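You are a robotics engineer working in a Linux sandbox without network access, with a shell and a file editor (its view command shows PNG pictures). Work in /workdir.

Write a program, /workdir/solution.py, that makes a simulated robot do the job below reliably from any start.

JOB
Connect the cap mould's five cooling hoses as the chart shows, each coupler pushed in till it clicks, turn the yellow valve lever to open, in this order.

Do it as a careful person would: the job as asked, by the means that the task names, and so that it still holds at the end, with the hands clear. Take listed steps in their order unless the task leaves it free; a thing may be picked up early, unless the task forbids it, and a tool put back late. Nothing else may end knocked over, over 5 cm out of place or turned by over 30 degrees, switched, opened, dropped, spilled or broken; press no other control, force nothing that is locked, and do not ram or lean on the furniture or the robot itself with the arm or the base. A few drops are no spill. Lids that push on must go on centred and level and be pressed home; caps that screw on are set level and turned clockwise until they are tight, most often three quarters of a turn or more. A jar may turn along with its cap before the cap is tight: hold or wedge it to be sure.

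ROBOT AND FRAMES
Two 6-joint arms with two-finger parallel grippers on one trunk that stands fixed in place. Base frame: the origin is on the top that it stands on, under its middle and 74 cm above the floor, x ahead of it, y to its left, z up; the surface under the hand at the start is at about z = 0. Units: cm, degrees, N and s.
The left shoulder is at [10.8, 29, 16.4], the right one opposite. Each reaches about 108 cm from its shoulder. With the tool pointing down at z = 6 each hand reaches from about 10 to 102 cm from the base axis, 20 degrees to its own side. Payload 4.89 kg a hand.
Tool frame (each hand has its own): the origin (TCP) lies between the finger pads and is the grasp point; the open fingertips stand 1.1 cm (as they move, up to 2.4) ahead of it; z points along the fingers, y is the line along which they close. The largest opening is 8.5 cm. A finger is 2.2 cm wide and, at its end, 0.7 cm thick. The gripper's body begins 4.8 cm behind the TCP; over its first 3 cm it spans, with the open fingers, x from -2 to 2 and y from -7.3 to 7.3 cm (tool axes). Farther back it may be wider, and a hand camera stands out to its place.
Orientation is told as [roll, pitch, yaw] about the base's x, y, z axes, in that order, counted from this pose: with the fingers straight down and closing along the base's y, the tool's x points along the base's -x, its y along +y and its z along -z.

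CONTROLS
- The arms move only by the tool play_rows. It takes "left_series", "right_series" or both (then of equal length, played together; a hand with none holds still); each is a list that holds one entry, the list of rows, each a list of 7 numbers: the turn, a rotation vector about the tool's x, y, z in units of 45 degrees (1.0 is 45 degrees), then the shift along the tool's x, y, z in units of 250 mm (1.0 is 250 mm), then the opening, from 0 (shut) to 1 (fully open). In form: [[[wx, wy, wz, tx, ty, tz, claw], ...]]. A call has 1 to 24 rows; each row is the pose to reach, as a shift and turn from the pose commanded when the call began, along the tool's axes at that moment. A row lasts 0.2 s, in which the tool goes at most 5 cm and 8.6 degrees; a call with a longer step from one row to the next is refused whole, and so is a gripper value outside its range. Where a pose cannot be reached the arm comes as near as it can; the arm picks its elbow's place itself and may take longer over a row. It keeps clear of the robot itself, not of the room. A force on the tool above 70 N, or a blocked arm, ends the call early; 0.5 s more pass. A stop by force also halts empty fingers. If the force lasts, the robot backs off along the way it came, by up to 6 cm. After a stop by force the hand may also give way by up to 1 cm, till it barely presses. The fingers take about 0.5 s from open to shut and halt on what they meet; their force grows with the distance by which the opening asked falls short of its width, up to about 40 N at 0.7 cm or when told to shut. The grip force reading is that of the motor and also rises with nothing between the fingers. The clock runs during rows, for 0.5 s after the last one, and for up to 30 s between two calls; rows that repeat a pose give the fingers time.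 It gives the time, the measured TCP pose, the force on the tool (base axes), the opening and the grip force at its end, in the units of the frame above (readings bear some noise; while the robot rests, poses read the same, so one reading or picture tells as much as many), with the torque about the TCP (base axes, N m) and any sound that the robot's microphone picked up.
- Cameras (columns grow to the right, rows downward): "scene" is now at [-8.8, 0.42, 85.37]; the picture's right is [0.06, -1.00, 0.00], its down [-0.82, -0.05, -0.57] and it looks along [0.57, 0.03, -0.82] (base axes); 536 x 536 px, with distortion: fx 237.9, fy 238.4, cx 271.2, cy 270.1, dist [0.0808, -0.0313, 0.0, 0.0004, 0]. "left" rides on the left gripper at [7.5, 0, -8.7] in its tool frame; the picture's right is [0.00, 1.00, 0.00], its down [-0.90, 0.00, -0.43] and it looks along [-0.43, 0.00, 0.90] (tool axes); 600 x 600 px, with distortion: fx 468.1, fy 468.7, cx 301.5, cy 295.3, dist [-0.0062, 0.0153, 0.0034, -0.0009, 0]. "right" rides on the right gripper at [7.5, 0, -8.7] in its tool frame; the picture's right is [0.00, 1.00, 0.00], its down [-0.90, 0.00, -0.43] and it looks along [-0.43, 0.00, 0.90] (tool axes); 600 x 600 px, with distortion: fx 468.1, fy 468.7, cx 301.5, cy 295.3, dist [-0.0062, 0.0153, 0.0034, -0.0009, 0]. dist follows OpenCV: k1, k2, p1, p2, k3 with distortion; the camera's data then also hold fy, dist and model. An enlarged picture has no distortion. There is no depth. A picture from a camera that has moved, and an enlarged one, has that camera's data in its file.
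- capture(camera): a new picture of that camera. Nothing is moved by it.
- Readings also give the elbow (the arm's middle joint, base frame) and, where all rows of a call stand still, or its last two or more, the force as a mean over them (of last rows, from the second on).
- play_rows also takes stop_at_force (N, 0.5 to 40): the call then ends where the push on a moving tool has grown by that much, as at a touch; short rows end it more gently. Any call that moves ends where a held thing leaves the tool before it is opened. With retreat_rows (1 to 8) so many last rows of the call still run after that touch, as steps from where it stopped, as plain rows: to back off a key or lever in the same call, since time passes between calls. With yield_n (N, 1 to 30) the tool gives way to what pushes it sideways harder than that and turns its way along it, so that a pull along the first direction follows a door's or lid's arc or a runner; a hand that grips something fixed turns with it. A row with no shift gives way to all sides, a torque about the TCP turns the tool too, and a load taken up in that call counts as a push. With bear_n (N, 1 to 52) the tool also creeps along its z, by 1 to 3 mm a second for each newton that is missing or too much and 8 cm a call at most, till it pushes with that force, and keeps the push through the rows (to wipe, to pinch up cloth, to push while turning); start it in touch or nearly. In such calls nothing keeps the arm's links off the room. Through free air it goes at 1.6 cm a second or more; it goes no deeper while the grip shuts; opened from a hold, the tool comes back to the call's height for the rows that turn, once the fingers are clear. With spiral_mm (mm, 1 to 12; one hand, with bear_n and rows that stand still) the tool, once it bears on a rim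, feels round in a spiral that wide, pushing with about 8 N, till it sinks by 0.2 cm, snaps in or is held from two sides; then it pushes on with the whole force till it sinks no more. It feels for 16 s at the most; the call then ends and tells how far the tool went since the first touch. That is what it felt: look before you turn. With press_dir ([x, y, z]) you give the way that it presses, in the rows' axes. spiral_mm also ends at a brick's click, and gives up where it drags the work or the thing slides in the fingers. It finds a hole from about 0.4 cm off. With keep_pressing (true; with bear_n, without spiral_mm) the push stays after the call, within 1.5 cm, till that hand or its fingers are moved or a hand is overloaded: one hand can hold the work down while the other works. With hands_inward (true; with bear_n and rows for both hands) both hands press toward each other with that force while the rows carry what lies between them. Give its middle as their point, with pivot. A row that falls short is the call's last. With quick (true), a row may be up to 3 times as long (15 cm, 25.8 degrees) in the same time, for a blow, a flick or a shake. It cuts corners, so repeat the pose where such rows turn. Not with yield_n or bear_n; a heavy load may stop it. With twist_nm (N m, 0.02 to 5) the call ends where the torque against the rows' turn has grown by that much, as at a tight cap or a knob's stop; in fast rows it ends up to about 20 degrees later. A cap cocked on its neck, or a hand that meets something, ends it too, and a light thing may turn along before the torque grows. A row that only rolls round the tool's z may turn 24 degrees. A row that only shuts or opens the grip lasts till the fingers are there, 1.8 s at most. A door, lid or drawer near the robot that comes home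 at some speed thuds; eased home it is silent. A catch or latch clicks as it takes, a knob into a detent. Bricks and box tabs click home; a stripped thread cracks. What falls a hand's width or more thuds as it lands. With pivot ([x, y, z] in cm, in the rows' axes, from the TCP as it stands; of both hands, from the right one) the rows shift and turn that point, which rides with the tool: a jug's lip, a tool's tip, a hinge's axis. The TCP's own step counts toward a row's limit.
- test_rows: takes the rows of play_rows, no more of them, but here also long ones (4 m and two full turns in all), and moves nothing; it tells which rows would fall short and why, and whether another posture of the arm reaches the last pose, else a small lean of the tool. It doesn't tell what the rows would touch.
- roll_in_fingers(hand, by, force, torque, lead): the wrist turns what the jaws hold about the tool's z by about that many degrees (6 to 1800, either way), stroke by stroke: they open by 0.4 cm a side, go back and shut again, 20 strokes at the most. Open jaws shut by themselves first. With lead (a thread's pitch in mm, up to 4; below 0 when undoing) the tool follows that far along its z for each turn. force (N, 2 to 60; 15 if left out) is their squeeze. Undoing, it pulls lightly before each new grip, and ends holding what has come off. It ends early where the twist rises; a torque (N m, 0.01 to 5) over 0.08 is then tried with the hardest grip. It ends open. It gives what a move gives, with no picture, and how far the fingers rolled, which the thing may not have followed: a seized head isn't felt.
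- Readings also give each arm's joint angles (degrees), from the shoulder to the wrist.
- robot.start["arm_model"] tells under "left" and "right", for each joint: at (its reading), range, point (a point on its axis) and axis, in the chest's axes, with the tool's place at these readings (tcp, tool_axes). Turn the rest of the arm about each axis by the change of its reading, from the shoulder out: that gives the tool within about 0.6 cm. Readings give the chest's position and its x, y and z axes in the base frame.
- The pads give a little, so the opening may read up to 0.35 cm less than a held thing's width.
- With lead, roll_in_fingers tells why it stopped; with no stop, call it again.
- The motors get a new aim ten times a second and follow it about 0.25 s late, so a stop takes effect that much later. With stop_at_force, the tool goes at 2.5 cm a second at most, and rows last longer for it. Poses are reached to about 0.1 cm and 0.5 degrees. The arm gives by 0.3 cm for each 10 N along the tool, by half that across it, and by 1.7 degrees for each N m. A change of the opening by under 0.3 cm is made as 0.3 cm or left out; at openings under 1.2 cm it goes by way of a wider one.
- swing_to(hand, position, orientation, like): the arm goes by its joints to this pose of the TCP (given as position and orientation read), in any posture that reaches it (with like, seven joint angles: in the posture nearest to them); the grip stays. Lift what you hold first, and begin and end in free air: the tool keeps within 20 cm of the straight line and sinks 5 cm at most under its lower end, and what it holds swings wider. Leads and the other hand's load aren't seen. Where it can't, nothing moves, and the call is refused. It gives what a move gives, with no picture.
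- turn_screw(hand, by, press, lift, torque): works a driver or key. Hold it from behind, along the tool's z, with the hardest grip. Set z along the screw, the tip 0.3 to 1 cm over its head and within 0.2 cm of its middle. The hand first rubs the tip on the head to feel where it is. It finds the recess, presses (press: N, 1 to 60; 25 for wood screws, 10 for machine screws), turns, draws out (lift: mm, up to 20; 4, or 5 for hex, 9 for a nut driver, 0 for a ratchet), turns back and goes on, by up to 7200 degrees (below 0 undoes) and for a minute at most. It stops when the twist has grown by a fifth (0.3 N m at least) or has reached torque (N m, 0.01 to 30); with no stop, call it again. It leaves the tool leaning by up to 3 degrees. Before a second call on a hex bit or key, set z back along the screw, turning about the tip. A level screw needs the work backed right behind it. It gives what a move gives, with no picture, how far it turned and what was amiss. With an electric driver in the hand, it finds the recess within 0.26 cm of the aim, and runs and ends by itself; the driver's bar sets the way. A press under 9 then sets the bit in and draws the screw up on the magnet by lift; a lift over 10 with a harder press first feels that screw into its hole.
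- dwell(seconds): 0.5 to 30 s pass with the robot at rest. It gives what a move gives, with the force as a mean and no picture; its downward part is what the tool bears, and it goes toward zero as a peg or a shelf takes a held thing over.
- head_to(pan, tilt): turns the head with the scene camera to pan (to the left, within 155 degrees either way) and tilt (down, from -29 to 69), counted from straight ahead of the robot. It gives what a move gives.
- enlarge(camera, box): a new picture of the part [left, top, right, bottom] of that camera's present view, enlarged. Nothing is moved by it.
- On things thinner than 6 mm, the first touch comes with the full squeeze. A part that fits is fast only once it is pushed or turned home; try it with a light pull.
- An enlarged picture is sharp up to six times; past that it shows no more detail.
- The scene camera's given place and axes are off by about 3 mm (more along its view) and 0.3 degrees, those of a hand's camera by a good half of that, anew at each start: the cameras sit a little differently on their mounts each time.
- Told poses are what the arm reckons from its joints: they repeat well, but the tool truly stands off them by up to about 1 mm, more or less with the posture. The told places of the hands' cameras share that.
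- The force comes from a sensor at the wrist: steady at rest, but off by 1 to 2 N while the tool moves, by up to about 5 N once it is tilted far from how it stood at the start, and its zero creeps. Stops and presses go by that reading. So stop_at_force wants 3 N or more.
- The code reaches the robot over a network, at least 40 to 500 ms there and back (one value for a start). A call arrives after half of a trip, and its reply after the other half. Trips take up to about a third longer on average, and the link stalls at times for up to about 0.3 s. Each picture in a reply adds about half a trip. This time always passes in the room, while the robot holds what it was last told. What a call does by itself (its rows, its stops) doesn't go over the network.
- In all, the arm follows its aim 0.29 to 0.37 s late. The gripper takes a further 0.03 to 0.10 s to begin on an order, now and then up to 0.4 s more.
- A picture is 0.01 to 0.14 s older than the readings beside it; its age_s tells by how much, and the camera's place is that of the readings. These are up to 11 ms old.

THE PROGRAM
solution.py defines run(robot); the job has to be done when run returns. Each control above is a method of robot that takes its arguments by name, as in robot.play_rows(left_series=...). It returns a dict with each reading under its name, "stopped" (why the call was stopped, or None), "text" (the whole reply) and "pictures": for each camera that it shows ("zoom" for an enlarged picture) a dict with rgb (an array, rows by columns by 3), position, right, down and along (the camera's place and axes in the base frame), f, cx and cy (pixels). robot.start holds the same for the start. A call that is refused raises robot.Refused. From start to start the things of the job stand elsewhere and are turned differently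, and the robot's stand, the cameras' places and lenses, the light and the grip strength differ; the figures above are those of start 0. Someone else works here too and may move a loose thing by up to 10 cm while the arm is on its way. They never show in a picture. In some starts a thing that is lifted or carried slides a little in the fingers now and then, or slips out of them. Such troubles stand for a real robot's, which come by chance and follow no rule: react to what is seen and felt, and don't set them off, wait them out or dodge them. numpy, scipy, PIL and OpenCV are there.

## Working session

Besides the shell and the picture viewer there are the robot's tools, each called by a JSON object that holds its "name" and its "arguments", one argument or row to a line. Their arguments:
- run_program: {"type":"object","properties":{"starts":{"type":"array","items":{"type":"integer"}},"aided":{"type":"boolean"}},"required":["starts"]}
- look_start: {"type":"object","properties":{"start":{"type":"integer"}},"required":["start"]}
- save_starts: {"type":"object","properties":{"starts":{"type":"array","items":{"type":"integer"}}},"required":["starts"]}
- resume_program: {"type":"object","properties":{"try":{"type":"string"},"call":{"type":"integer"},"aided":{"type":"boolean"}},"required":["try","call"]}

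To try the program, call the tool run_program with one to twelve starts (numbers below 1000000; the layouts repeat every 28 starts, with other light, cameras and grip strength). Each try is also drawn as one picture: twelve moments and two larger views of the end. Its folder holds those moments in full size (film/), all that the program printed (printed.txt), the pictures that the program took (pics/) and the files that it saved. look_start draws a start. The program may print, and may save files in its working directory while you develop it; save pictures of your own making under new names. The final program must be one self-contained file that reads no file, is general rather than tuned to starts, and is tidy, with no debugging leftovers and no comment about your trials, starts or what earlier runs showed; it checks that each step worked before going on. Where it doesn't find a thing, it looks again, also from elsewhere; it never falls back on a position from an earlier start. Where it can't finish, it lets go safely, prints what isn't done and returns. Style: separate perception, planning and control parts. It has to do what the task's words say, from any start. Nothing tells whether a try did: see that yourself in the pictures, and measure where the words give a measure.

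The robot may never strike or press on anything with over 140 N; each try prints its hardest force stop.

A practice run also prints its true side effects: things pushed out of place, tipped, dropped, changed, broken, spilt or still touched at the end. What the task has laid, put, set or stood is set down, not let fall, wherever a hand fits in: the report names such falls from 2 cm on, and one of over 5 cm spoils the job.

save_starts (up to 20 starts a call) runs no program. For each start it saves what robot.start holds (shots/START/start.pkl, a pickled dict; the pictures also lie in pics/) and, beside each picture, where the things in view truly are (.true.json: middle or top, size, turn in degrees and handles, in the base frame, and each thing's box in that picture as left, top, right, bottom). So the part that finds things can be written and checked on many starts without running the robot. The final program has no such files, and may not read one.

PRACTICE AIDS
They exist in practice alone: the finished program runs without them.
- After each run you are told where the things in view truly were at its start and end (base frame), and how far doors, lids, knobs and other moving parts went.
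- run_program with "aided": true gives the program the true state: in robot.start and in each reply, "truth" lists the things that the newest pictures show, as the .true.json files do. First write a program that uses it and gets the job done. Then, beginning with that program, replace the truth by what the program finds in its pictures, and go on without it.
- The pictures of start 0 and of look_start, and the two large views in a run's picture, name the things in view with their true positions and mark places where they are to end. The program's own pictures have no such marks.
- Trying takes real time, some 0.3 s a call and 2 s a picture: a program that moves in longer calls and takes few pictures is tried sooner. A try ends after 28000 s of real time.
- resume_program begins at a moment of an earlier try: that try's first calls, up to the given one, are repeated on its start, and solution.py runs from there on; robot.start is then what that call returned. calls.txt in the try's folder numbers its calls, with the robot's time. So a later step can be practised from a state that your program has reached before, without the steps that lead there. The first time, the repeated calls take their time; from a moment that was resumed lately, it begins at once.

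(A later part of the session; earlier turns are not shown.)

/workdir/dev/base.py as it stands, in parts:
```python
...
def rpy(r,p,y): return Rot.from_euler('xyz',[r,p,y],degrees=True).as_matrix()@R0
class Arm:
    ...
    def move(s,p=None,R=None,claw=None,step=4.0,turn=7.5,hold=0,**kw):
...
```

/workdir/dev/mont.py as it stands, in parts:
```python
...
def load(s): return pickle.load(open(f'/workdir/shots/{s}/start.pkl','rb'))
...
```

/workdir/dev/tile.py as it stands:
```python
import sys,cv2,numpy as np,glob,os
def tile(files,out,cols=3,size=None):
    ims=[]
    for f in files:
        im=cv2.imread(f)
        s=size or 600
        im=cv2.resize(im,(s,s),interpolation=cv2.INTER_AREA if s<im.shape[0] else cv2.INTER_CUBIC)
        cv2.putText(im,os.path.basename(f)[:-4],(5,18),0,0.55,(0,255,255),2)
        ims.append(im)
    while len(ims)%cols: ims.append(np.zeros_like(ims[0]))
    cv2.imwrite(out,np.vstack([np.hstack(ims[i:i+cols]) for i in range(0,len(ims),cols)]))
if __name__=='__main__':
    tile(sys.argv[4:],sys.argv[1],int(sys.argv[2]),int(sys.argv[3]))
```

View /workdir/out/t.png

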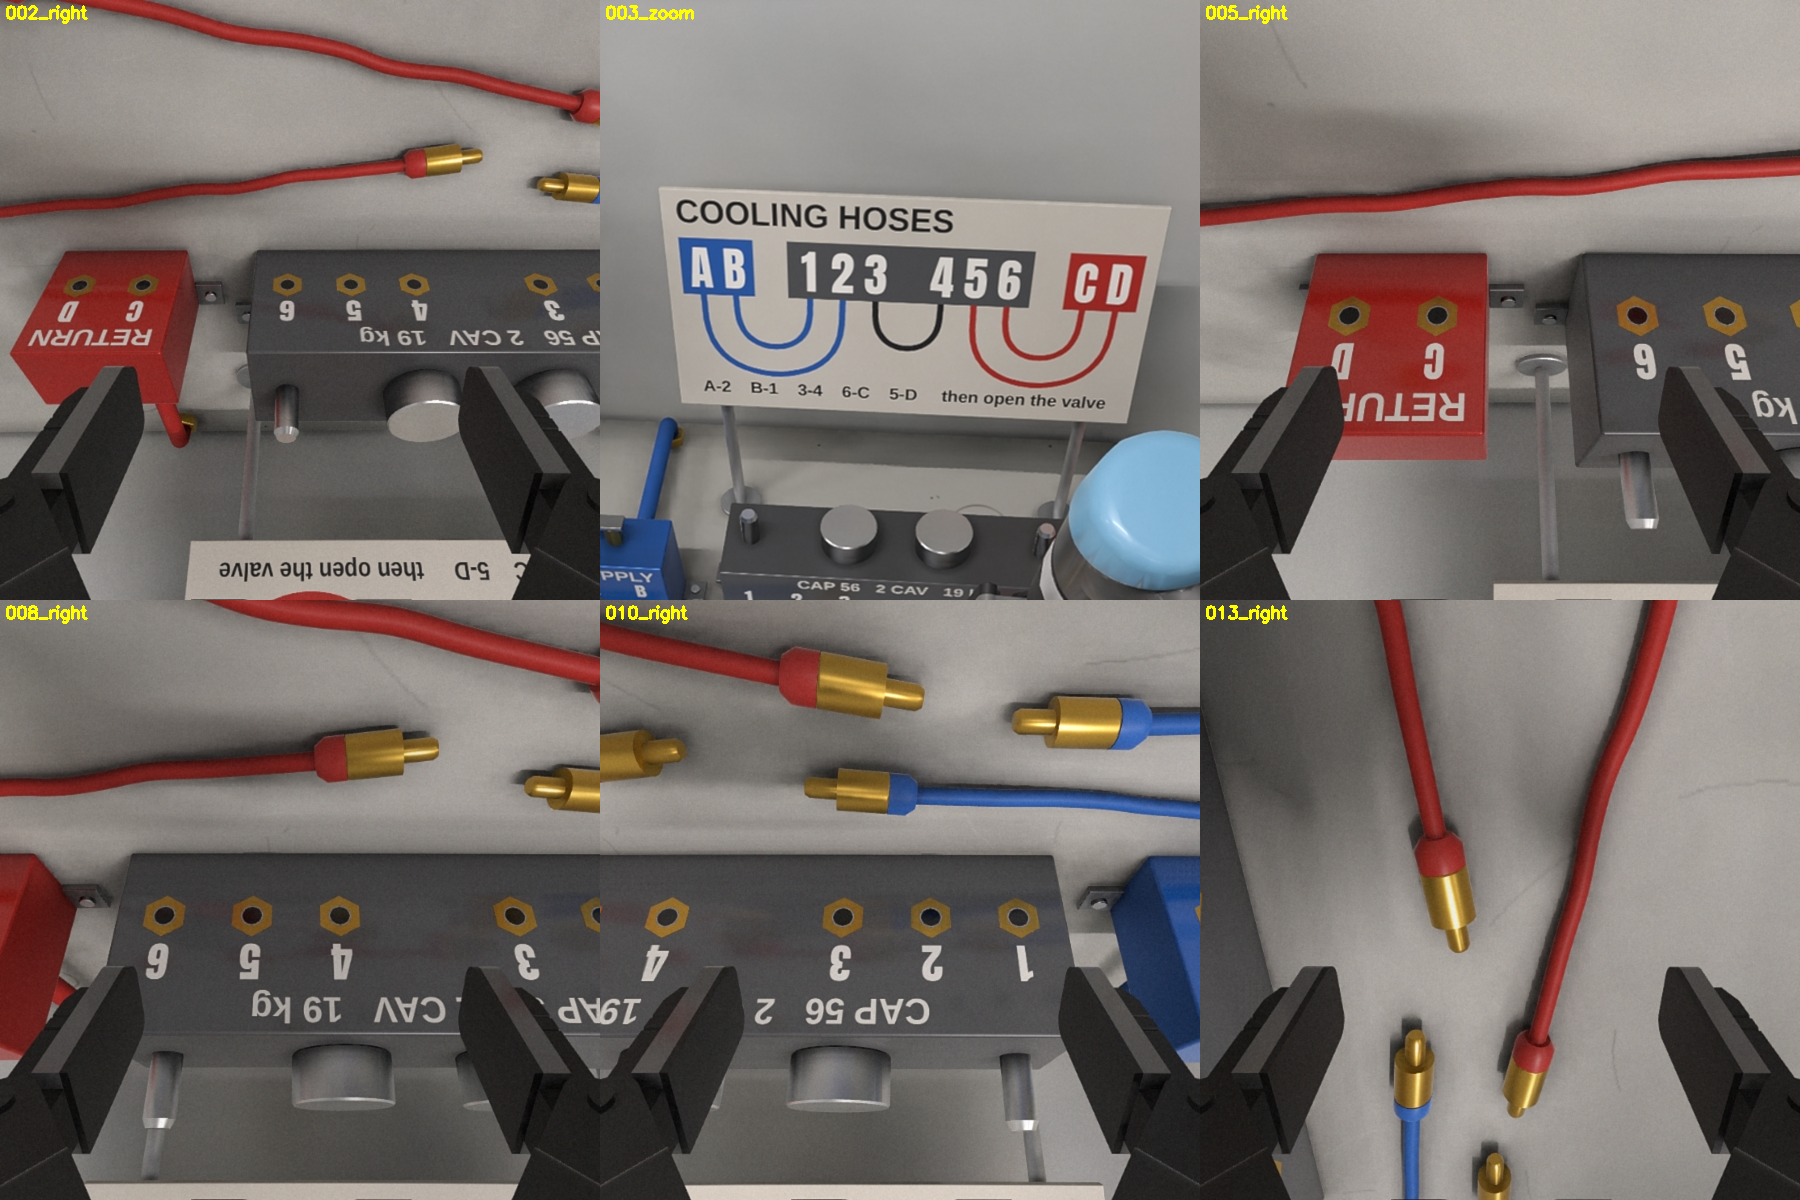

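View /workdir/out/t2.png

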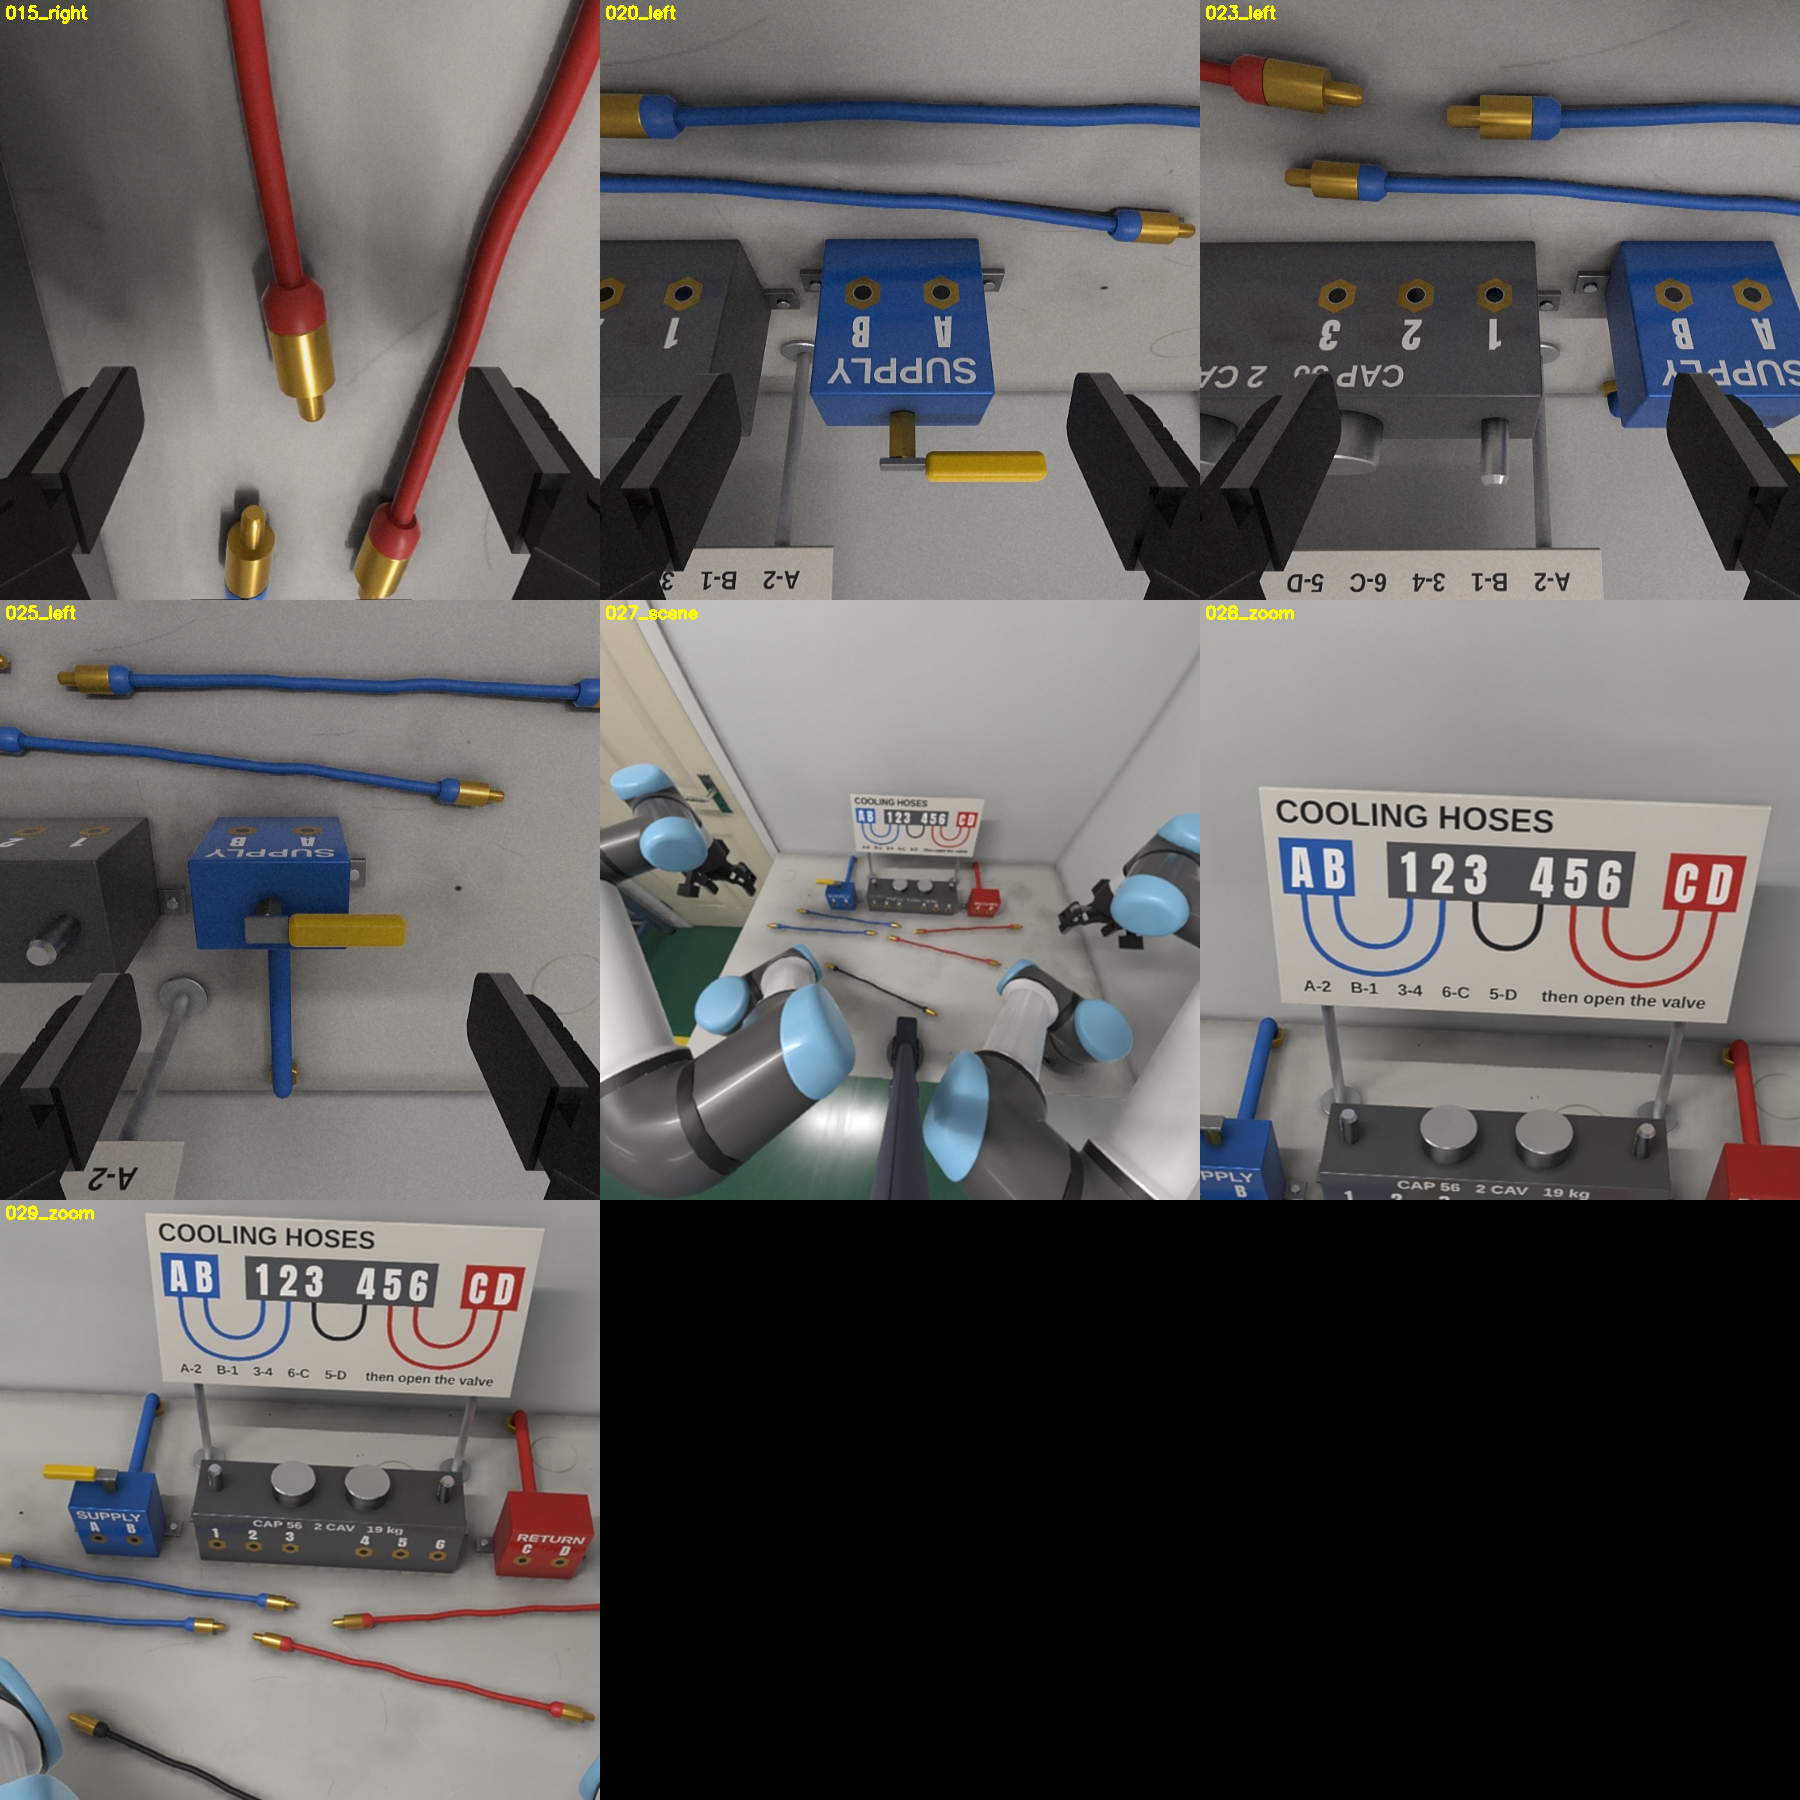

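```bash
cd /workdir; cat > dev/cam.py <<'EOF'
import json, cv2, numpy as np
def loadpic(path):
    d=json.load(open(path[:-4]+'.json')); d['rgb']=np.ascontiguousarray(cv2.imread(path)[...,::-1]); return d
class Cam:
    def __init__(s,d):
        s.rgb=d['rgb']; s.p=np.array(d['position'],float); s.R=np.array([d['right'],d['down'],d['along']],float)
        u,_,vt=np.linalg.svd(s.R); s.R=u@vt
        s.K=np.array([[d['f'],0,d['cx']],[0,d.get('fy',d['f']),d['cy']],[0,0,1]]); s.D=np.array(d.get('dist',[0]*5),float)
    def proj(s,P):
        P=np.asarray(P,float); c=(P.reshape(-1,3)-s.p)@s.R.T
        return cv2.projectPoints(c,np.zeros(3),np.zeros(3),s.K,s.D)[0].reshape(P.shape[:-1]+(2,))
    def ray(s,uv):
        uv=np.asarray(uv,float); n=cv2.undistortPoints(uv.reshape(-1,1,2),s.K,s.D).reshape(-1,2)
        d=np.c_[n,np.ones(len(n))]@s.R
        return (d/np.linalg.norm(d,axis=1)[:,None]).reshape(uv.shape[:-1]+(3,))
    def plane(s,uv,ax,val):
        d=s.ray(uv); t=(val-s.p[ax])/d[...,ax]; return s.p+d*t[...,None]
def tri(obs):
    A=np.zeros((3,3)); b=np.zeros(3)
    for c,uv in obs:
        d=c.ray(uv); M=np.eye(3)-np.outer(d,d); A+=M; b+=M@c.p
    return np.linalg.solve(A,b)
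EOF
cat > dev/m1.py <<'EOF'
import sys; sys.path.insert(0,'/workdir/dev')
from cam import *
D='/workdir/runs/004_start0/pics/'
C={n:Cam(loadpic(D+n+'.png')) for n in ['002_right','005_right','008_right','010_right','013_right','015_right','020_left','023_left','025_left','029_zoom']}
def holes(c):
    hsv=cv2.cvtColor(c.rgb,cv2.COLOR_RGB2HSV)
    m=((hsv[...,0]>=12)&(hsv[...,0]<=30)&(hsv[...,1]>110)&(hsv[...,2]>50)).astype(np.uint8)
    cs,h=cv2.findContours(m,cv2.RETR_CCOMP,cv2.CHAIN_APPROX_NONE)
    out=[]
    for cc,hh in zip(cs,h[0]):
        if hh[3]>=0 and cv2.contourArea(cc)>60:
            M=cv2.moments(cc); out.append((round(M['m10']/M['m00'],2),round(M['m01']/M['m00'],2),cv2.contourArea(cc)))
    return sorted(out)
for n in C:
    hs=holes(C[n]); print(n,hs)
    for x in (46.0,):
        print('   ',[np.round(C[n].plane(np.array(h[:2]),0,x),2).tolist() for h in hs])
H={n:holes(C[n]) for n in C}
print('6',tri([(C['002_right'],(287.6,284.6)),(C['005_right'],H['005_right'][-2][:2] if len(H['005_right'])>3 else H['005_right'][-1][:2]),(C['008_right'],H['008_right'][0][:2])]))
print('1',tri([(C['020_left'],(82.5,292.5)),(C['023_left'],(295,295))]))
# edges
c=C['020_left']
print('supply bottom',c.plane(np.array([[226,239],[378,239]]),2,0)); print('supply top',c.plane(np.array([[210,393],[394,393]]),0,46))
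c=C['010_right']
print('mould bottom',c.plane(np.array([[0,254],[452,256]]),2,0)); print('mould top',c.plane(np.array([[200,434],[440,434]]),0,46))
c=C['005_right']
print('ret bottom',c.plane(np.array([[119,254],[286,254],[382,253]]),2,0)); print('ret top',c.plane(np.array([[286,432]]),0,46))
c=C['010_right']
print('coupler',c.plane(np.array([[205,188],[237,190],[289,193],[317,195]]),2,0.9))
c=C['023_left']
print('coupler',c.plane(np.array([[248,116],[282,117],[332,117],[361,117]]),2,0.9))
c=C['025_left']
print('lever',c.plane(np.array([[245,315],[245,343],[289,314],[289,346],[405,314],[405,346]]),2,13.2))
print('supply top',c.plane(np.array([[190,260],[350,260],[196,347],[348,349]]),2,10))
c=C['020_left']
print('lever',c.plane(np.array([[326,452],[326,481],[446,452],[446,481],[280,460],[280,470]]),0,49))
print('pins',tri([(C['023_left'],(294,480)),(C['025_left'],(39,352))]))
print('chart', tri([(C['020_left'],(232,547)),(C['023_left'],(400,549))]))
EOF
python3 dev/m1.py
```

```text
002_right [(79.31, 285.04, 167.0), (142.71, 284.69, 170.5), (287.33, 284.03, 166.0), (350.38, 284.02, 164.5), (413.67, 283.93, 165.0), (455.05, 159.9, 125.0), (540.08, 283.85, 161.0)]
    [[46.0, -27.65, 4.02], [46.0, -23.18, 4.03], [46.0, -12.99, 4.04], [46.0, -8.55, 4.06], [46.0, -4.08, 4.07], [46.0, 2.83, -13.02], [46.0, 4.84, 4.07]]
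005_right [(148.92, 315.25, 387.0), (236.97, 315.01, 384.0), (436.83, 315.18, 376.5), (524.38, 315.41, 383.5)]
    [[46.0, -27.68, 4.05], [46.0, -23.23, 4.05], [46.0, -13.09, 4.07], [46.0, -8.64, 4.07]]
008_right [(163.91, 315.04, 389.0), (251.62, 315.01, 377.5), (339.37, 315.11, 377.0), (417.16, 152.6, 89.0), (514.47, 315.61, 377.0), (547.68, 189.64, 85.0)]
    [[46.0, -12.95, 4.02], [46.0, -8.5, 4.03], [46.0, -4.04, 4.03], [46.0, 1.34, -7.49], [46.0, 4.86, 4.04], [46.0, 8.78, -4.43]]
010_right [(66.96, 316.62, 385.5), (242.5, 316.54, 386.5), (293.01, 95.25, 66.5), (330.17, 316.7, 403.5), (417.97, 316.95, 410.0), (445.53, 124.3, 69.5), (477.35, 127.56, 238.5)]
    [[46.0, -3.87, 4.01], [46.0, 5.03, 4.02], [46.0, 7.43, -13.15], [46.0, 9.48, 4.02], [46.0, 13.93, 4.03], [46.0, 17.54, -10.25], [46.0, 19.58, -9.94]]
013_right [(251.45, 303.53, 387.0)]
    [[46.0, 32.68, -69.67]]
015_right [(307.1, 364.88, 460.0)]
    [[46.0, -318.4, 469.61]]
020_left [(83.14, 293.16, 316.5), (262.26, 292.24, 329.5), (340.88, 291.9, 320.5)]
    [[46.0, 14.11, 4.26], [46.0, 24.35, 4.23], [46.0, 28.85, 4.22]]
023_left [(136.88, 295.02, 308.0), (215.5, 294.84, 312.0), (294.2, 294.44, 323.0), (473.16, 294.33, 321.0), (551.75, 294.25, 315.0)]
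    [[46.0, 5.11, 4.26], [46.0, 9.6, 4.26], [46.0, 14.11, 4.24], [46.0, 24.37, 4.21], [46.0, 28.9, 4.19]]
025_left []
    []
029_zoom []
    []
6 [ 46.17861163 -13.00261158   3.9400905 ]
1 [45.84422135 14.15381985  4.33594071]
supply bottom [[46.53961609 21.85295668  0.        ]
 [46.55238176 31.4188276   0.        ]]
supply top [[46.         21.94641224 10.1747114 ]
 [46.         31.28217025 10.19116835]]
mould bottom [[46.20966076 -8.65658915  0.        ]
 [46.41202364 16.42667798  0.        ]]
mould top [[46.          3.5128585   9.86014914]
 [46.         14.19515193  9.85585299]]
ret bottom [[ 46.41430818 -30.12175255   0.        ]
 [ 46.44891268 -20.81692789   0.        ]
 [ 46.35153023 -15.46717255   0.        ]]
ret top [[ 46.         -20.65105954   9.88370021]]
coupler [[39.9885325   3.87427258  0.9       ]
 [40.11383931  5.23323895  0.9       ]
 [40.30203938  7.4740464   0.9       ]
 [40.42804231  8.69675888  0.9       ]]
coupler [[36.45215365 12.19207487  0.9       ]
 [36.50315125 13.66886786  0.9       ]
 [36.49977883 15.84908313  0.9       ]
 [36.49681085 17.11402745  0.9       ]]
lever [[48.20081575 25.49061733 13.2       ]
 [49.91787993 25.40791574 13.2       ]
 [48.13750322 27.84681152 13.2       ]
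 [50.10314387 27.82667424 13.2       ]
 [48.12028594 34.04900823 13.2       ]
 [50.08466166 34.2252016  13.2       ]]
supply top [[46.23653145 22.02303818 10.        ]
 [46.22456291 31.32045478 10.        ]
 [52.05399031 21.8462284  10.        ]
 [52.18162421 31.44529178 10.        ]]
lever [[49.         27.90281924 12.43189857]
 [49.         27.86235816 13.89199821]
 [49.         34.36290962 12.43805062]
 [49.         34.12901429 13.89779445]
 [49.         25.43882979 12.83876966]
 [49.         25.45032021 13.34372291]]
pins [50.31297542 14.12302883 13.49470708]
chart [61.18218012 21.60334286 16.35285773]
```

```bash
cd /workdir; cat dev/base.py > solution.py; cat >> solution.py <<'EOF'
TILT=12
def show(tag,r,side):
    extra=[l for l in r['text'].split('\n') if not l.startswith(('left','right','chest','head'))]
    print(tag,r[side+'_position'],r[side+'_orientation'],'F',r[side+'_force'],'T',r[side+'_torque'],'op',r[side+'_opening'],r[side+'_gripper_force'],extra, [k for k in r if not k.startswith(('left','right','chest','head'))])
def truth(robot,cam='scene'):
    r=robot.capture(camera=cam)
    out=[t for t in r['truth'] if 'coupler' in t['name']]
    return out
def pick(A,robot,c,head):
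    d=np.array([np.cos(np.radians(head)),np.sin(np.radians(head)),0]); R=rpy(0,-TILT,head)
    g=np.array(c)-d*0.65
    tcp=g-R[:,2]*1.72
    A.move(tcp+[0,0,8],R,claw=3.4/8.5); robot.capture(camera=A.side)
    r=A.move(tcp,R); show('down',r,A.side); robot.capture(camera=A.side)
    r=A.move(claw=0,hold=2); show('grip',r,A.side); robot.capture(camera=A.side)
    r=A.move(tcp+[0,0,4],R); show('lift',r,A.side); robot.capture(camera=A.side)
def plug(A,robot,y,face=46.4):
    R=rpy(0,-TILT,0)
    def tcp(gap): return np.array([face-gap-3.05,y,4.0])-R[:,2]*1.72
    r=A.move(tcp(4),R,step=2.5,turn=5); show('pre',r,A.side); robot.capture(camera=A.side)
    r=A.move(tcp(0.5),R); show('near',r,A.side); robot.capture(camera=A.side)
    for gap in (-0.2,-0.6,-1.0,-1.3,-1.6,-1.9,-2.2):
        r=A.move(tcp(gap),R,hold=2); show('gap %.1f'%gap,r,A.side)
        if 'click' in r['text'] or abs(r[A.side+'_force'][0])>30: break
    robot.capture(camera=A.side)
    r=A.move(tcp(-1.1),R,hold=2); show('pull',r,A.side)
    r=A.move(tcp(-1.4),R,hold=2); show('neutral',r,A.side)
    r=A.move(claw=3.2/8.5,hold=2); show('open',r,A.side); robot.capture(camera=A.side)
    A.move(A.p-R[:,2]*10); robot.capture(camera=A.side)
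def run(robot):
    L=Arm(robot,'left'); R=Arm(robot,'right')
    R.move([35,-45,35],rpy(0,0,0))
    L.move([38,20,30],rpy(0,0,0))
    pick(L,robot,[40.0,6.2,0.9],-97)
    L.move([36,10,6.5],rpy(0,-TILT,-50),step=2.5,turn=5); robot.capture(camera='scene')
    plug(L,robot,14.0)
    L.move([35,35,30],rpy(0,0,0)); robot.capture(camera='left')
    L.move([35,50,35],rpy(0,0,0))
    T=truth(robot); 
    for t in T: print(t)
    robot.enlarge(camera='scene',box=[140,210,300,370])
EOF
```

```text
(no output)
```

{"name": "run_program", "arguments": {
  "starts": [0],
  "aided": true
}}

```text
start 0: the program ran to its end; ended at 45 s after 35 calls; force stops 1, the hardest at 70 N; side effects: none; picture: runs/005_start0/film.png
truly, at the start (base frame, cm): blue hose middle [41.9, 23.5, 0.5]; blue hose coupler middle [44.0, 40.8, 0.9], turned 173.0 degrees; blue hose coupler middle [40.0, 6.2, 0.9], turned -7.0 degrees; blue hose middle [36.7, 31.9, 0.5]; blue hose coupler middle [37.3, 49.3, 0.9], turned 178.0 degrees; blue hose coupler middle [36.3, 14.5, 0.9], turned -2.0 degrees; red hose middle [40.5, -20.2, 0.5]; red hose coupler middle [38.0, -3.0, 0.9], turned 8.0 degrees; red hose coupler middle [42.3, -37.5, 0.9], turned -175.0 degrees; red hose middle [31.5, -10.7, 0.5]; red hose coupler middle [34.8, 6.4, 0.9], turned -11.0 degrees; red hose coupler middle [28.0, -27.8, 0.9], turned 169.0 degrees; black hose middle [17.3, 9.4, 0.5]; black hose coupler middle [23.3, 25.8, 0.9], turned -20.0 degrees; black hose coupler middle [11.2, -6.9, 0.9], turned 160.0 degrees; yellow valve lever middle [49.0, 29.6, 12.6], turned to 0.0 degrees (shut 0.0, open 90.0)
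truly, at the end (base frame, cm): blue hose middle [41.9, 23.5, 0.5]; blue hose coupler middle [44.0, 40.8, 0.9], turned 173.0 degrees; blue hose coupler middle [40.0, 6.2, 0.9], turned -7.0 degrees; blue hose middle [36.7, 31.9, 0.5]; blue hose coupler middle [37.3, 49.3, 0.9], turned 178.0 degrees; blue hose coupler middle [36.3, 14.5, 0.9], turned -2.0 degrees; red hose middle [40.5, -20.2, 0.5]; red hose coupler middle [38.0, -3.0, 0.9], turned 8.0 degrees; red hose coupler middle [42.3, -37.5, 0.9], turned -175.0 degrees; red hose middle [31.5, -10.7, 0.5]; red hose coupler middle [34.8, 6.4, 0.9], turned -11.0 degrees; red hose coupler middle [28.0, -27.8, 0.9], turned 169.0 degrees; black hose middle [17.3, 9.4, 0.5]; black hose coupler middle [23.3, 25.8, 0.9], turned -20.0 degrees; black hose coupler middle [11.2, -6.9, 0.9], turned 160.0 degrees; yellow valve lever middle [49.0, 29.6, 12.6], turned to 0.0 degrees (shut 0.0, open 90.0)
truly, parts that move: yellow valve lever turns from 0 (shut) to 90 (open) degrees: 0 at the start, 0 to 0 on the way, 0 at the end
ruth', 'pictures']
gap -1.9 [44.48, 13.94, 5.67] [0.0, -10.8, -0.2] F [-15.1, -1.2, 4.5] T [0.07, 0.15, 0.02] op 0.0 28.4 ['time_s: 31.5', 'stops so far: 1, the hardest at 70 N'] ['stopped', 'text', 'time_s', 'stops so far', 'truth', 'pictures']
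gap -2.2 [44.5, 13.94, 5.68] [0.0, -10.5, -0.2] F [-21.5, -1.0, 5.8] T [0.06, 0.33, 0.03] op 0.0 28.4 ['time_s: 33.0', 'stops so far: 1, the hardest at 70 N'] ['stopped', 'text', 'time_s', 'stops so far', 'truth', 'pictures']
pull [44.11, 13.95, 5.67] [0.0, -11.6, 0.0] F [0.0, 0.0, 0.6] T [0.01, -0.01, 0.01] op 0.0 28.7 ['time_s: 34.9', 'stops so far: 1, the hardest at 70 N'] ['stopped', 'text', 'time_s', 'stops so far', 'truth', 'pictures']
neutral [44.42, 13.97, 5.65] [0.0, -11.6, 0.0] F [0.3, -0.2, 0.2] T [0.02, 0.04, -0.01] op 0.0 28.6 ['time_s: 36.4', 'stops so far: 1, the hardest at 70 N'] ['stopped', 'text', 'time_s', 'stops so far', 'truth', 'pictures']
open [44.42, 13.97, 5.64] [0.0, -11.6, 0.0] F [0.4, -0.4, 0.3] T [0.05, 0.06, 0.0] op 3.19 0.1 ['time_s: 38.0', 'stops so far: 1, the hardest at 70 N'] ['stopped', 'text', 'time_s', 'stops so far', 'truth', 'pictures']
{'name': 'blue hose coupler', 'centre': [44.0, 40.8, 0.9], 'size': [1.8, 1.8, 4.8], 'yaw': 173.0, 'tilt': 90, 'foot_top_z': [-0.1, 1.9]}
{'name': 'blue hose coupler', 'centre': [40.0, 6.2, 0.9], 'size': [1.8, 1.8, 4.8], 'yaw': -7.0, 'tilt': 90, 'foot_top_z': [-0.1, 1.9]}
{'name': 'blue hose coupler', 'centre': [37.3, 49.3, 0.9], 'size': [1.8, 1.8, 4.8], 'yaw': 178.0, 'tilt': 90, 'foot_top_z': [-0.1, 1.9]}
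{'name': 'blue hose coupler', 'centre': [36.3, 14.5, 0.9], 'size': [1.8, 1.8, 4.8], 'yaw': -2.0, 'tilt': 90, 'foot_top_z': [-0.1, 1.9]}
{'name': 'red hose coupler', 'centre': [38.0, -3.0, 0.9], 'size': [1.8, 1.8, 4.8], 'yaw': 8.0, 'tilt': 90, 'foot_top_z': [-0.1, 1.9]}
{'name': 'red hose coupler', 'centre': [42.3, -37.5, 0.9], 'size': [1.8, 1.8, 4.8], 'yaw': -175.0, 'tilt': 90, 'foot_top_z': [-0.1, 1.9]}
{'name': 'red hose coupler', 'centre': [34.8, 6.4, 0.9], 'size': [1.8, 1.8, 4.8], 'yaw': -11.0, 'tilt': 90, 'foot_top_z': [-0.1, 1.9]}
{'name': 'red hose coupler', 'centre': [28.0, -27.8, 0.9], 'size': [1.8, 1.8, 4.8], 'yaw': 169.0, 'tilt': 90, 'foot_top_z': [-0.1, 1.9]}
{'name': 'black hose coupler', 'centre': [23.3, 25.8, 0.9], 'size': [1.8, 1.8, 4.8], 'yaw': -20.0, 'tilt': 90, 'foot_top_z': [-0.1, 1.9]}
{'name': 'black hose coupler', 'centre': [11.2, -6.9, 0.9], 'size': [1.8, 1.8, 4.8], 'yaw': 160.0, 'tilt': 90, 'foot_top_z': [-0.1, 1.9]}
```

```bash
cd /workdir; sed 's/\[.stopped., .text.*//' runs/005_start0/printed.txt | head -14; python3 dev/tile.py out/t.png 3 400 $(ls runs/005_start0/pics/*.png | grep -v 000_ | head -3)
```

```text
STOP stopped in row 3 (left hand): the force on the tool passed its limit at 70 N (the readings are from after the stop); the commanded pose is now the measured one
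down [40.08, 7.21, 5.74] [0.1, -12.0, -96.9] F [-1.4, -0.3, 1.0] T [0.09, -0.17, 0.03] op 3.44 0.0 ['time_s: 10.6', 'stops so far: 1, the hardest at 70 N', 'stopped in row 3 (left hand): the force on the tool passed its limit at 70 N (the readings are from after the stop); the commanded pose is now the measured one'] 
grip [40.09, 7.22, 5.77] [-0.2, -12.0, -96.8] F [-0.7, -0.6, 0.7] T [0.1, -0.08, 0.01] op 0.0 28.6 ['time_s: 12.8', 'stops so far: 1, the hardest at 70 N'] 
lift [40.09, 7.23, 6.6] [-0.2, -12.0, -96.8] F [-0.5, -0.1, 0.3] T [0.03, -0.06, -0.01] op 0.0 28.2 ['time_s: 14.3', 'stops so far: 1, the hardest at 70 N'] 
pre [39.05, 13.97, 5.72] [0.0, -11.6, 0.0] F [-0.7, -0.1, 0.9] T [0.0, -0.09, 0.01] op 0.0 27.9 ['time_s: 20.8', 'stops so far: 1, the hardest at 70 N'] 
near [42.53, 14.02, 5.72] [0.0, -11.5, 0.0] F [-1.0, -0.9, 0.0] T [0.1, -0.14, 0.03] op 0.0 28.5 ['time_s: 22.3', 'stops so far: 1, the hardest at 70 N'] 
gap -0.2 [43.18, 14.0, 5.66] [0.0, -11.6, 0.0] F [-0.8, -1.1, 0.4] T [0.12, -0.11, 0.04] op 0.0 28.2 ['time_s: 24.1', 'stops so far: 1, the hardest at 70 N'] 
gap -0.6 [43.59, 14.0, 5.66] [0.0, -11.6, 0.0] F [-1.2, -0.2, 0.7] T [0.02, -0.17, 0.01] op 0.0 28.5 ['time_s: 25.6', 'stops so far: 1, the hardest at 70 N'] 
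gap -1.0 [44.02, 14.02, 5.67] [0.0, -11.6, 0.0] F [-1.0, -0.6, 0.3] T [0.08, -0.14, 0.03] op 0.0 28.3 ['time_s: 27.1', 'stops so far: 1, the hardest at 70 N'] 
gap -1.3 [44.31, 13.93, 5.66] [0.0, -11.6, 0.0] F [-0.8, -1.0, 0.4] T [0.13, -0.09, 0.03] op 0.0 28.5 ['time_s: 28.6', 'stops so far: 1, the hardest at 70 N'] 
gap -1.6 [44.45, 13.93, 5.66] [0.0, -11.3, -0.1] F [-6.3, -0.8, 2.1] T [0.07, 0.01, 0.03] op 0.0 28.7 ['time_s: 30.1', 'stops so far: 1, the hardest at 70 N'] 
gap -1.9 [44.48, 13.94, 5.67] [0.0, -10.8, -0.2] F [-15.1, -1.2, 4.5] T [0.07, 0.15, 0.02] op 0.0 28.4 ['time_s: 31.5', 'stops so far: 1, the hardest at 70 N'] 
gap -2.2 [44.5, 13.94, 5.68] [0.0, -10.5, -0.2] F [-21.5, -1.0, 5.8] T [0.06, 0.33, 0.03] op 0.0 28.4 ['time_s: 33.0', 'stops so far: 1, the hardest at 70 N'] 
pull [44.11, 13.95, 5.67] [0.0, -11.6, 0.0] F [0.0, 0.0, 0.6] T [0.01, -0.01, 0.01] op 0.0 28.7 ['time_s: 34.9', 'stops so far: 1, the hardest at 70 N'] 
```

View /workdir/out/t.png

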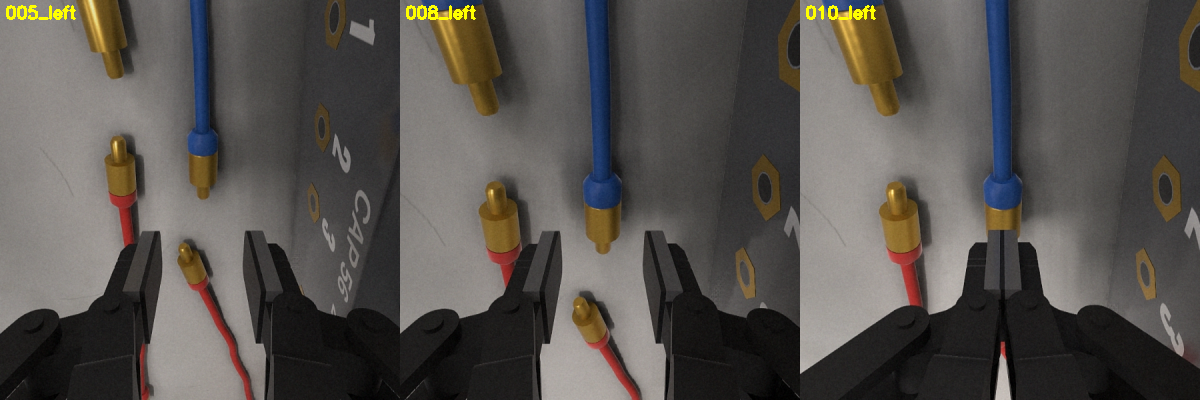

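```bash
cd /workdir; python3 - <<'EOF'
s=open('solution.py').read()
s=s.replace("pick(L,robot,[40.0,6.2,0.9],-97)","pick(L,robot,[36.3,14.5,0.9],-92)").replace("face=46.4","face=46.0").replace("L.move([36,10,6.5]","L.move([35,14,6.5]")
s=s.replace(", [k for k in r if not k.startswith(('left','right','chest','head'))])",")")
s=s.replace("for t in T: print(t)","for t in T:\n        if 'blue' in t['name']: print(t['centre'],t['yaw'],t['tilt'])")
open('solution.py','w').write(s)
EOF
```

```text
(no output)
```

{"name": "run_program", "arguments": {
  "starts": [0],
  "aided": true
}}

```text
start 0: the program ran to its end; ended at 45 s after 35 calls; force stops 0; side effects: none; picture: runs/006_start0/film.png
truly, at the start (base frame, cm): blue hose middle [41.9, 23.5, 0.5]; blue hose coupler middle [44.0, 40.8, 0.9], turned 173.0 degrees; blue hose coupler middle [40.0, 6.2, 0.9], turned -7.0 degrees; blue hose middle [36.7, 31.9, 0.5]; blue hose coupler middle [37.3, 49.3, 0.9], turned 178.0 degrees; blue hose coupler middle [36.3, 14.5, 0.9], turned -2.0 degrees; red hose middle [40.5, -20.2, 0.5]; red hose coupler middle [38.0, -3.0, 0.9], turned 8.0 degrees; red hose coupler middle [42.3, -37.5, 0.9], turned -175.0 degrees; red hose middle [31.5, -10.7, 0.5]; red hose coupler middle [34.8, 6.4, 0.9], turned -11.0 degrees; red hose coupler middle [28.0, -27.8, 0.9], turned 169.0 degrees; black hose middle [17.3, 9.4, 0.5]; black hose coupler middle [23.3, 25.8, 0.9], turned -20.0 degrees; black hose coupler middle [11.2, -6.9, 0.9], turned 160.0 degrees; yellow valve lever middle [49.0, 29.6, 12.6], turned to 0.0 degrees (shut 0.0, open 90.0)
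truly, at the end (base frame, cm): blue hose middle [41.9, 23.5, 0.5]; blue hose coupler middle [44.0, 40.8, 0.9], turned 173.0 degrees; blue hose coupler middle [40.0, 6.2, 0.9], turned -7.0 degrees; blue hose middle [30.7, 21.3, 1.8]; blue hose coupler middle [45.0, 14.0, 4.0], turned 94.0 degrees; red hose middle [40.5, -20.2, 0.5]; red hose coupler middle [38.0, -3.0, 0.9], turned 8.0 degrees; red hose coupler middle [42.3, -37.5, 0.9], turned -175.0 degrees; red hose middle [31.5, -10.7, 0.5]; red hose coupler middle [34.8, 6.4, 0.9], turned -11.0 degrees; red hose coupler middle [28.0, -27.8, 0.9], turned 169.0 degrees; black hose middle [17.2, 9.5, 0.6]; black hose coupler middle [22.8, 25.9, 0.9], turned -18.0 degrees; black hose coupler middle [10.8, -6.7, 0.9], turned 159.0 degrees; yellow valve lever middle [49.0, 29.6, 12.6], turned to 0.0 degrees (shut 0.0, open 90.0)
truly, parts that move: yellow valve lever turns from 0 (shut) to 90 (open) degrees: 0 at the start, 0 to 0 on the way, 0 at the end
down [36.31, 15.49, 2.61] [-0.2, -11.9, -92.1] F [-1.1, -0.8, 1.0] T [0.13, -0.13, 0.04] op 3.44 0.1 ['time_s: 10.2']
grip [36.31, 15.51, 2.6] [-0.1, -11.9, -92.1] F [-1.4, -0.5, 1.2] T [0.09, -0.18, 0.05] op 1.76 40.0 ['time_s: 12.3']
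lift [36.29, 15.54, 6.59] [-0.1, -11.9, -92.1] F [-0.5, -0.3, -0.3] T [0.06, -0.05, -0.01] op 1.76 39.6 ['time_s: 13.7']
pre [38.57, 14.03, 5.67] [0.0, -11.9, 0.1] F [-0.5, -0.8, -0.1] T [0.13, -0.09, -0.02] op 1.79 39.3 ['time_s: 20.1']
near [42.1, 14.05, 5.63] [0.0, -11.9, 0.1] F [-0.5, -0.5, -0.6] T [0.07, -0.1, -0.02] op 1.79 39.9 ['time_s: 21.6']
gap -0.2 [42.74, 13.99, 5.65] [0.0, -11.9, 0.1] F [-1.0, -0.5, -0.2] T [0.08, -0.15, -0.02] op 1.79 39.6 ['time_s: 23.5']
gap -0.6 [43.0, 14.02, 5.66] [0.0, -11.8, 0.0] F [-7.1, -0.7, 1.6] T [0.09, -0.16, -0.01] op 1.79 39.9 ['time_s: 25.0']
gap -1.0 [43.37, 14.02, 5.68] [0.0, -11.8, 0.0] F [-6.4, -1.4, 2.5] T [0.07, -0.08, -0.05] op 1.79 39.7 ['time_s: 26.4']
gap -1.3 [43.48, 14.01, 5.69] [0.0, -11.5, 0.0] F [-12.6, -0.5, 3.4] T [0.05, 0.06, -0.04] op 1.79 39.6 ['time_s: 27.9']
gap -1.6 [43.62, 14.01, 5.7] [0.0, -11.2, -0.1] F [-20.0, -0.7, 4.6] T [0.12, 0.01, 0.0] op 1.79 39.9 ['time_s: 29.4']
gap -1.9 [44.01, 14.02, 5.7] [0.1, -11.4, 0.2] F [-14.8, 1.2, 3.1] T [0.22, -0.05, 0.08] op 1.76 39.8 ['time_s: 30.9', 'heard: snap']
gap -2.2 [44.02, 14.02, 5.71] [0.1, -11.2, 0.1] F [-24.0, -1.0, 4.9] T [0.19, -0.07, 0.06] op 1.76 40.1 ['time_s: 32.4']
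pull [43.98, 14.02, 5.66] [0.0, -12.3, 0.2] F [8.4, -0.4, -1.6] T [0.12, -0.17, -0.01] op 1.76 39.9 ['time_s: 34.2']
neutral [43.98, 14.02, 5.67] [0.0, -12.0, 0.1] F [2.9, -0.4, -1.8] T [0.1, -0.15, -0.01] op 1.76 39.9 ['time_s: 35.7']
open [43.98, 14.02, 5.67] [0.0, -12.0, 0.1] F [-0.9, -0.9, 1.1] T [0.11, -0.1, 0.02] op 3.16 0.1 ['time_s: 37.8']
[44.0, 40.8, 0.9] 173.0 90
[40.0, 6.2, 0.9] -7.0 90
[45.0, 14.0, 4.0] 94.0 91
```

```bash
cd /workdir; ls runs/006_start0/pics/*.png runs/006_start0/film; python3 dev/tile.py out/t.png 4 450 $(ls runs/006_start0/pics/*.png | grep -v 000_ | tail -n +3)
```

```text
runs/006_start0/pics/000_left.png
runs/006_start0/pics/000_right.png
runs/006_start0/pics/000_scene.png
runs/006_start0/pics/005_left.png
runs/006_start0/pics/008_left.png
runs/006_start0/pics/010_left.png
runs/006_start0/pics/012_left.png
runs/006_start0/pics/015_scene.png
runs/006_start0/pics/017_left.png
runs/006_start0/pics/019_left.png
runs/006_start0/pics/029_left.png
runs/006_start0/pics/034_left.png
runs/006_start0/pics/036_left.png
runs/006_start0/pics/039_left.png
runs/006_start0/pics/041_scene.png
runs/006_start0/pics/042_zoom.png

runs/006_start0/film:
00_0s.png
01_5s.png
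02_10s.png
03_17s.png
04_17s.png
05_23s.png
06_23s.png
07_29s.png
08_36s.png
09_42s.png
10_45s.png
11_45s.png
```

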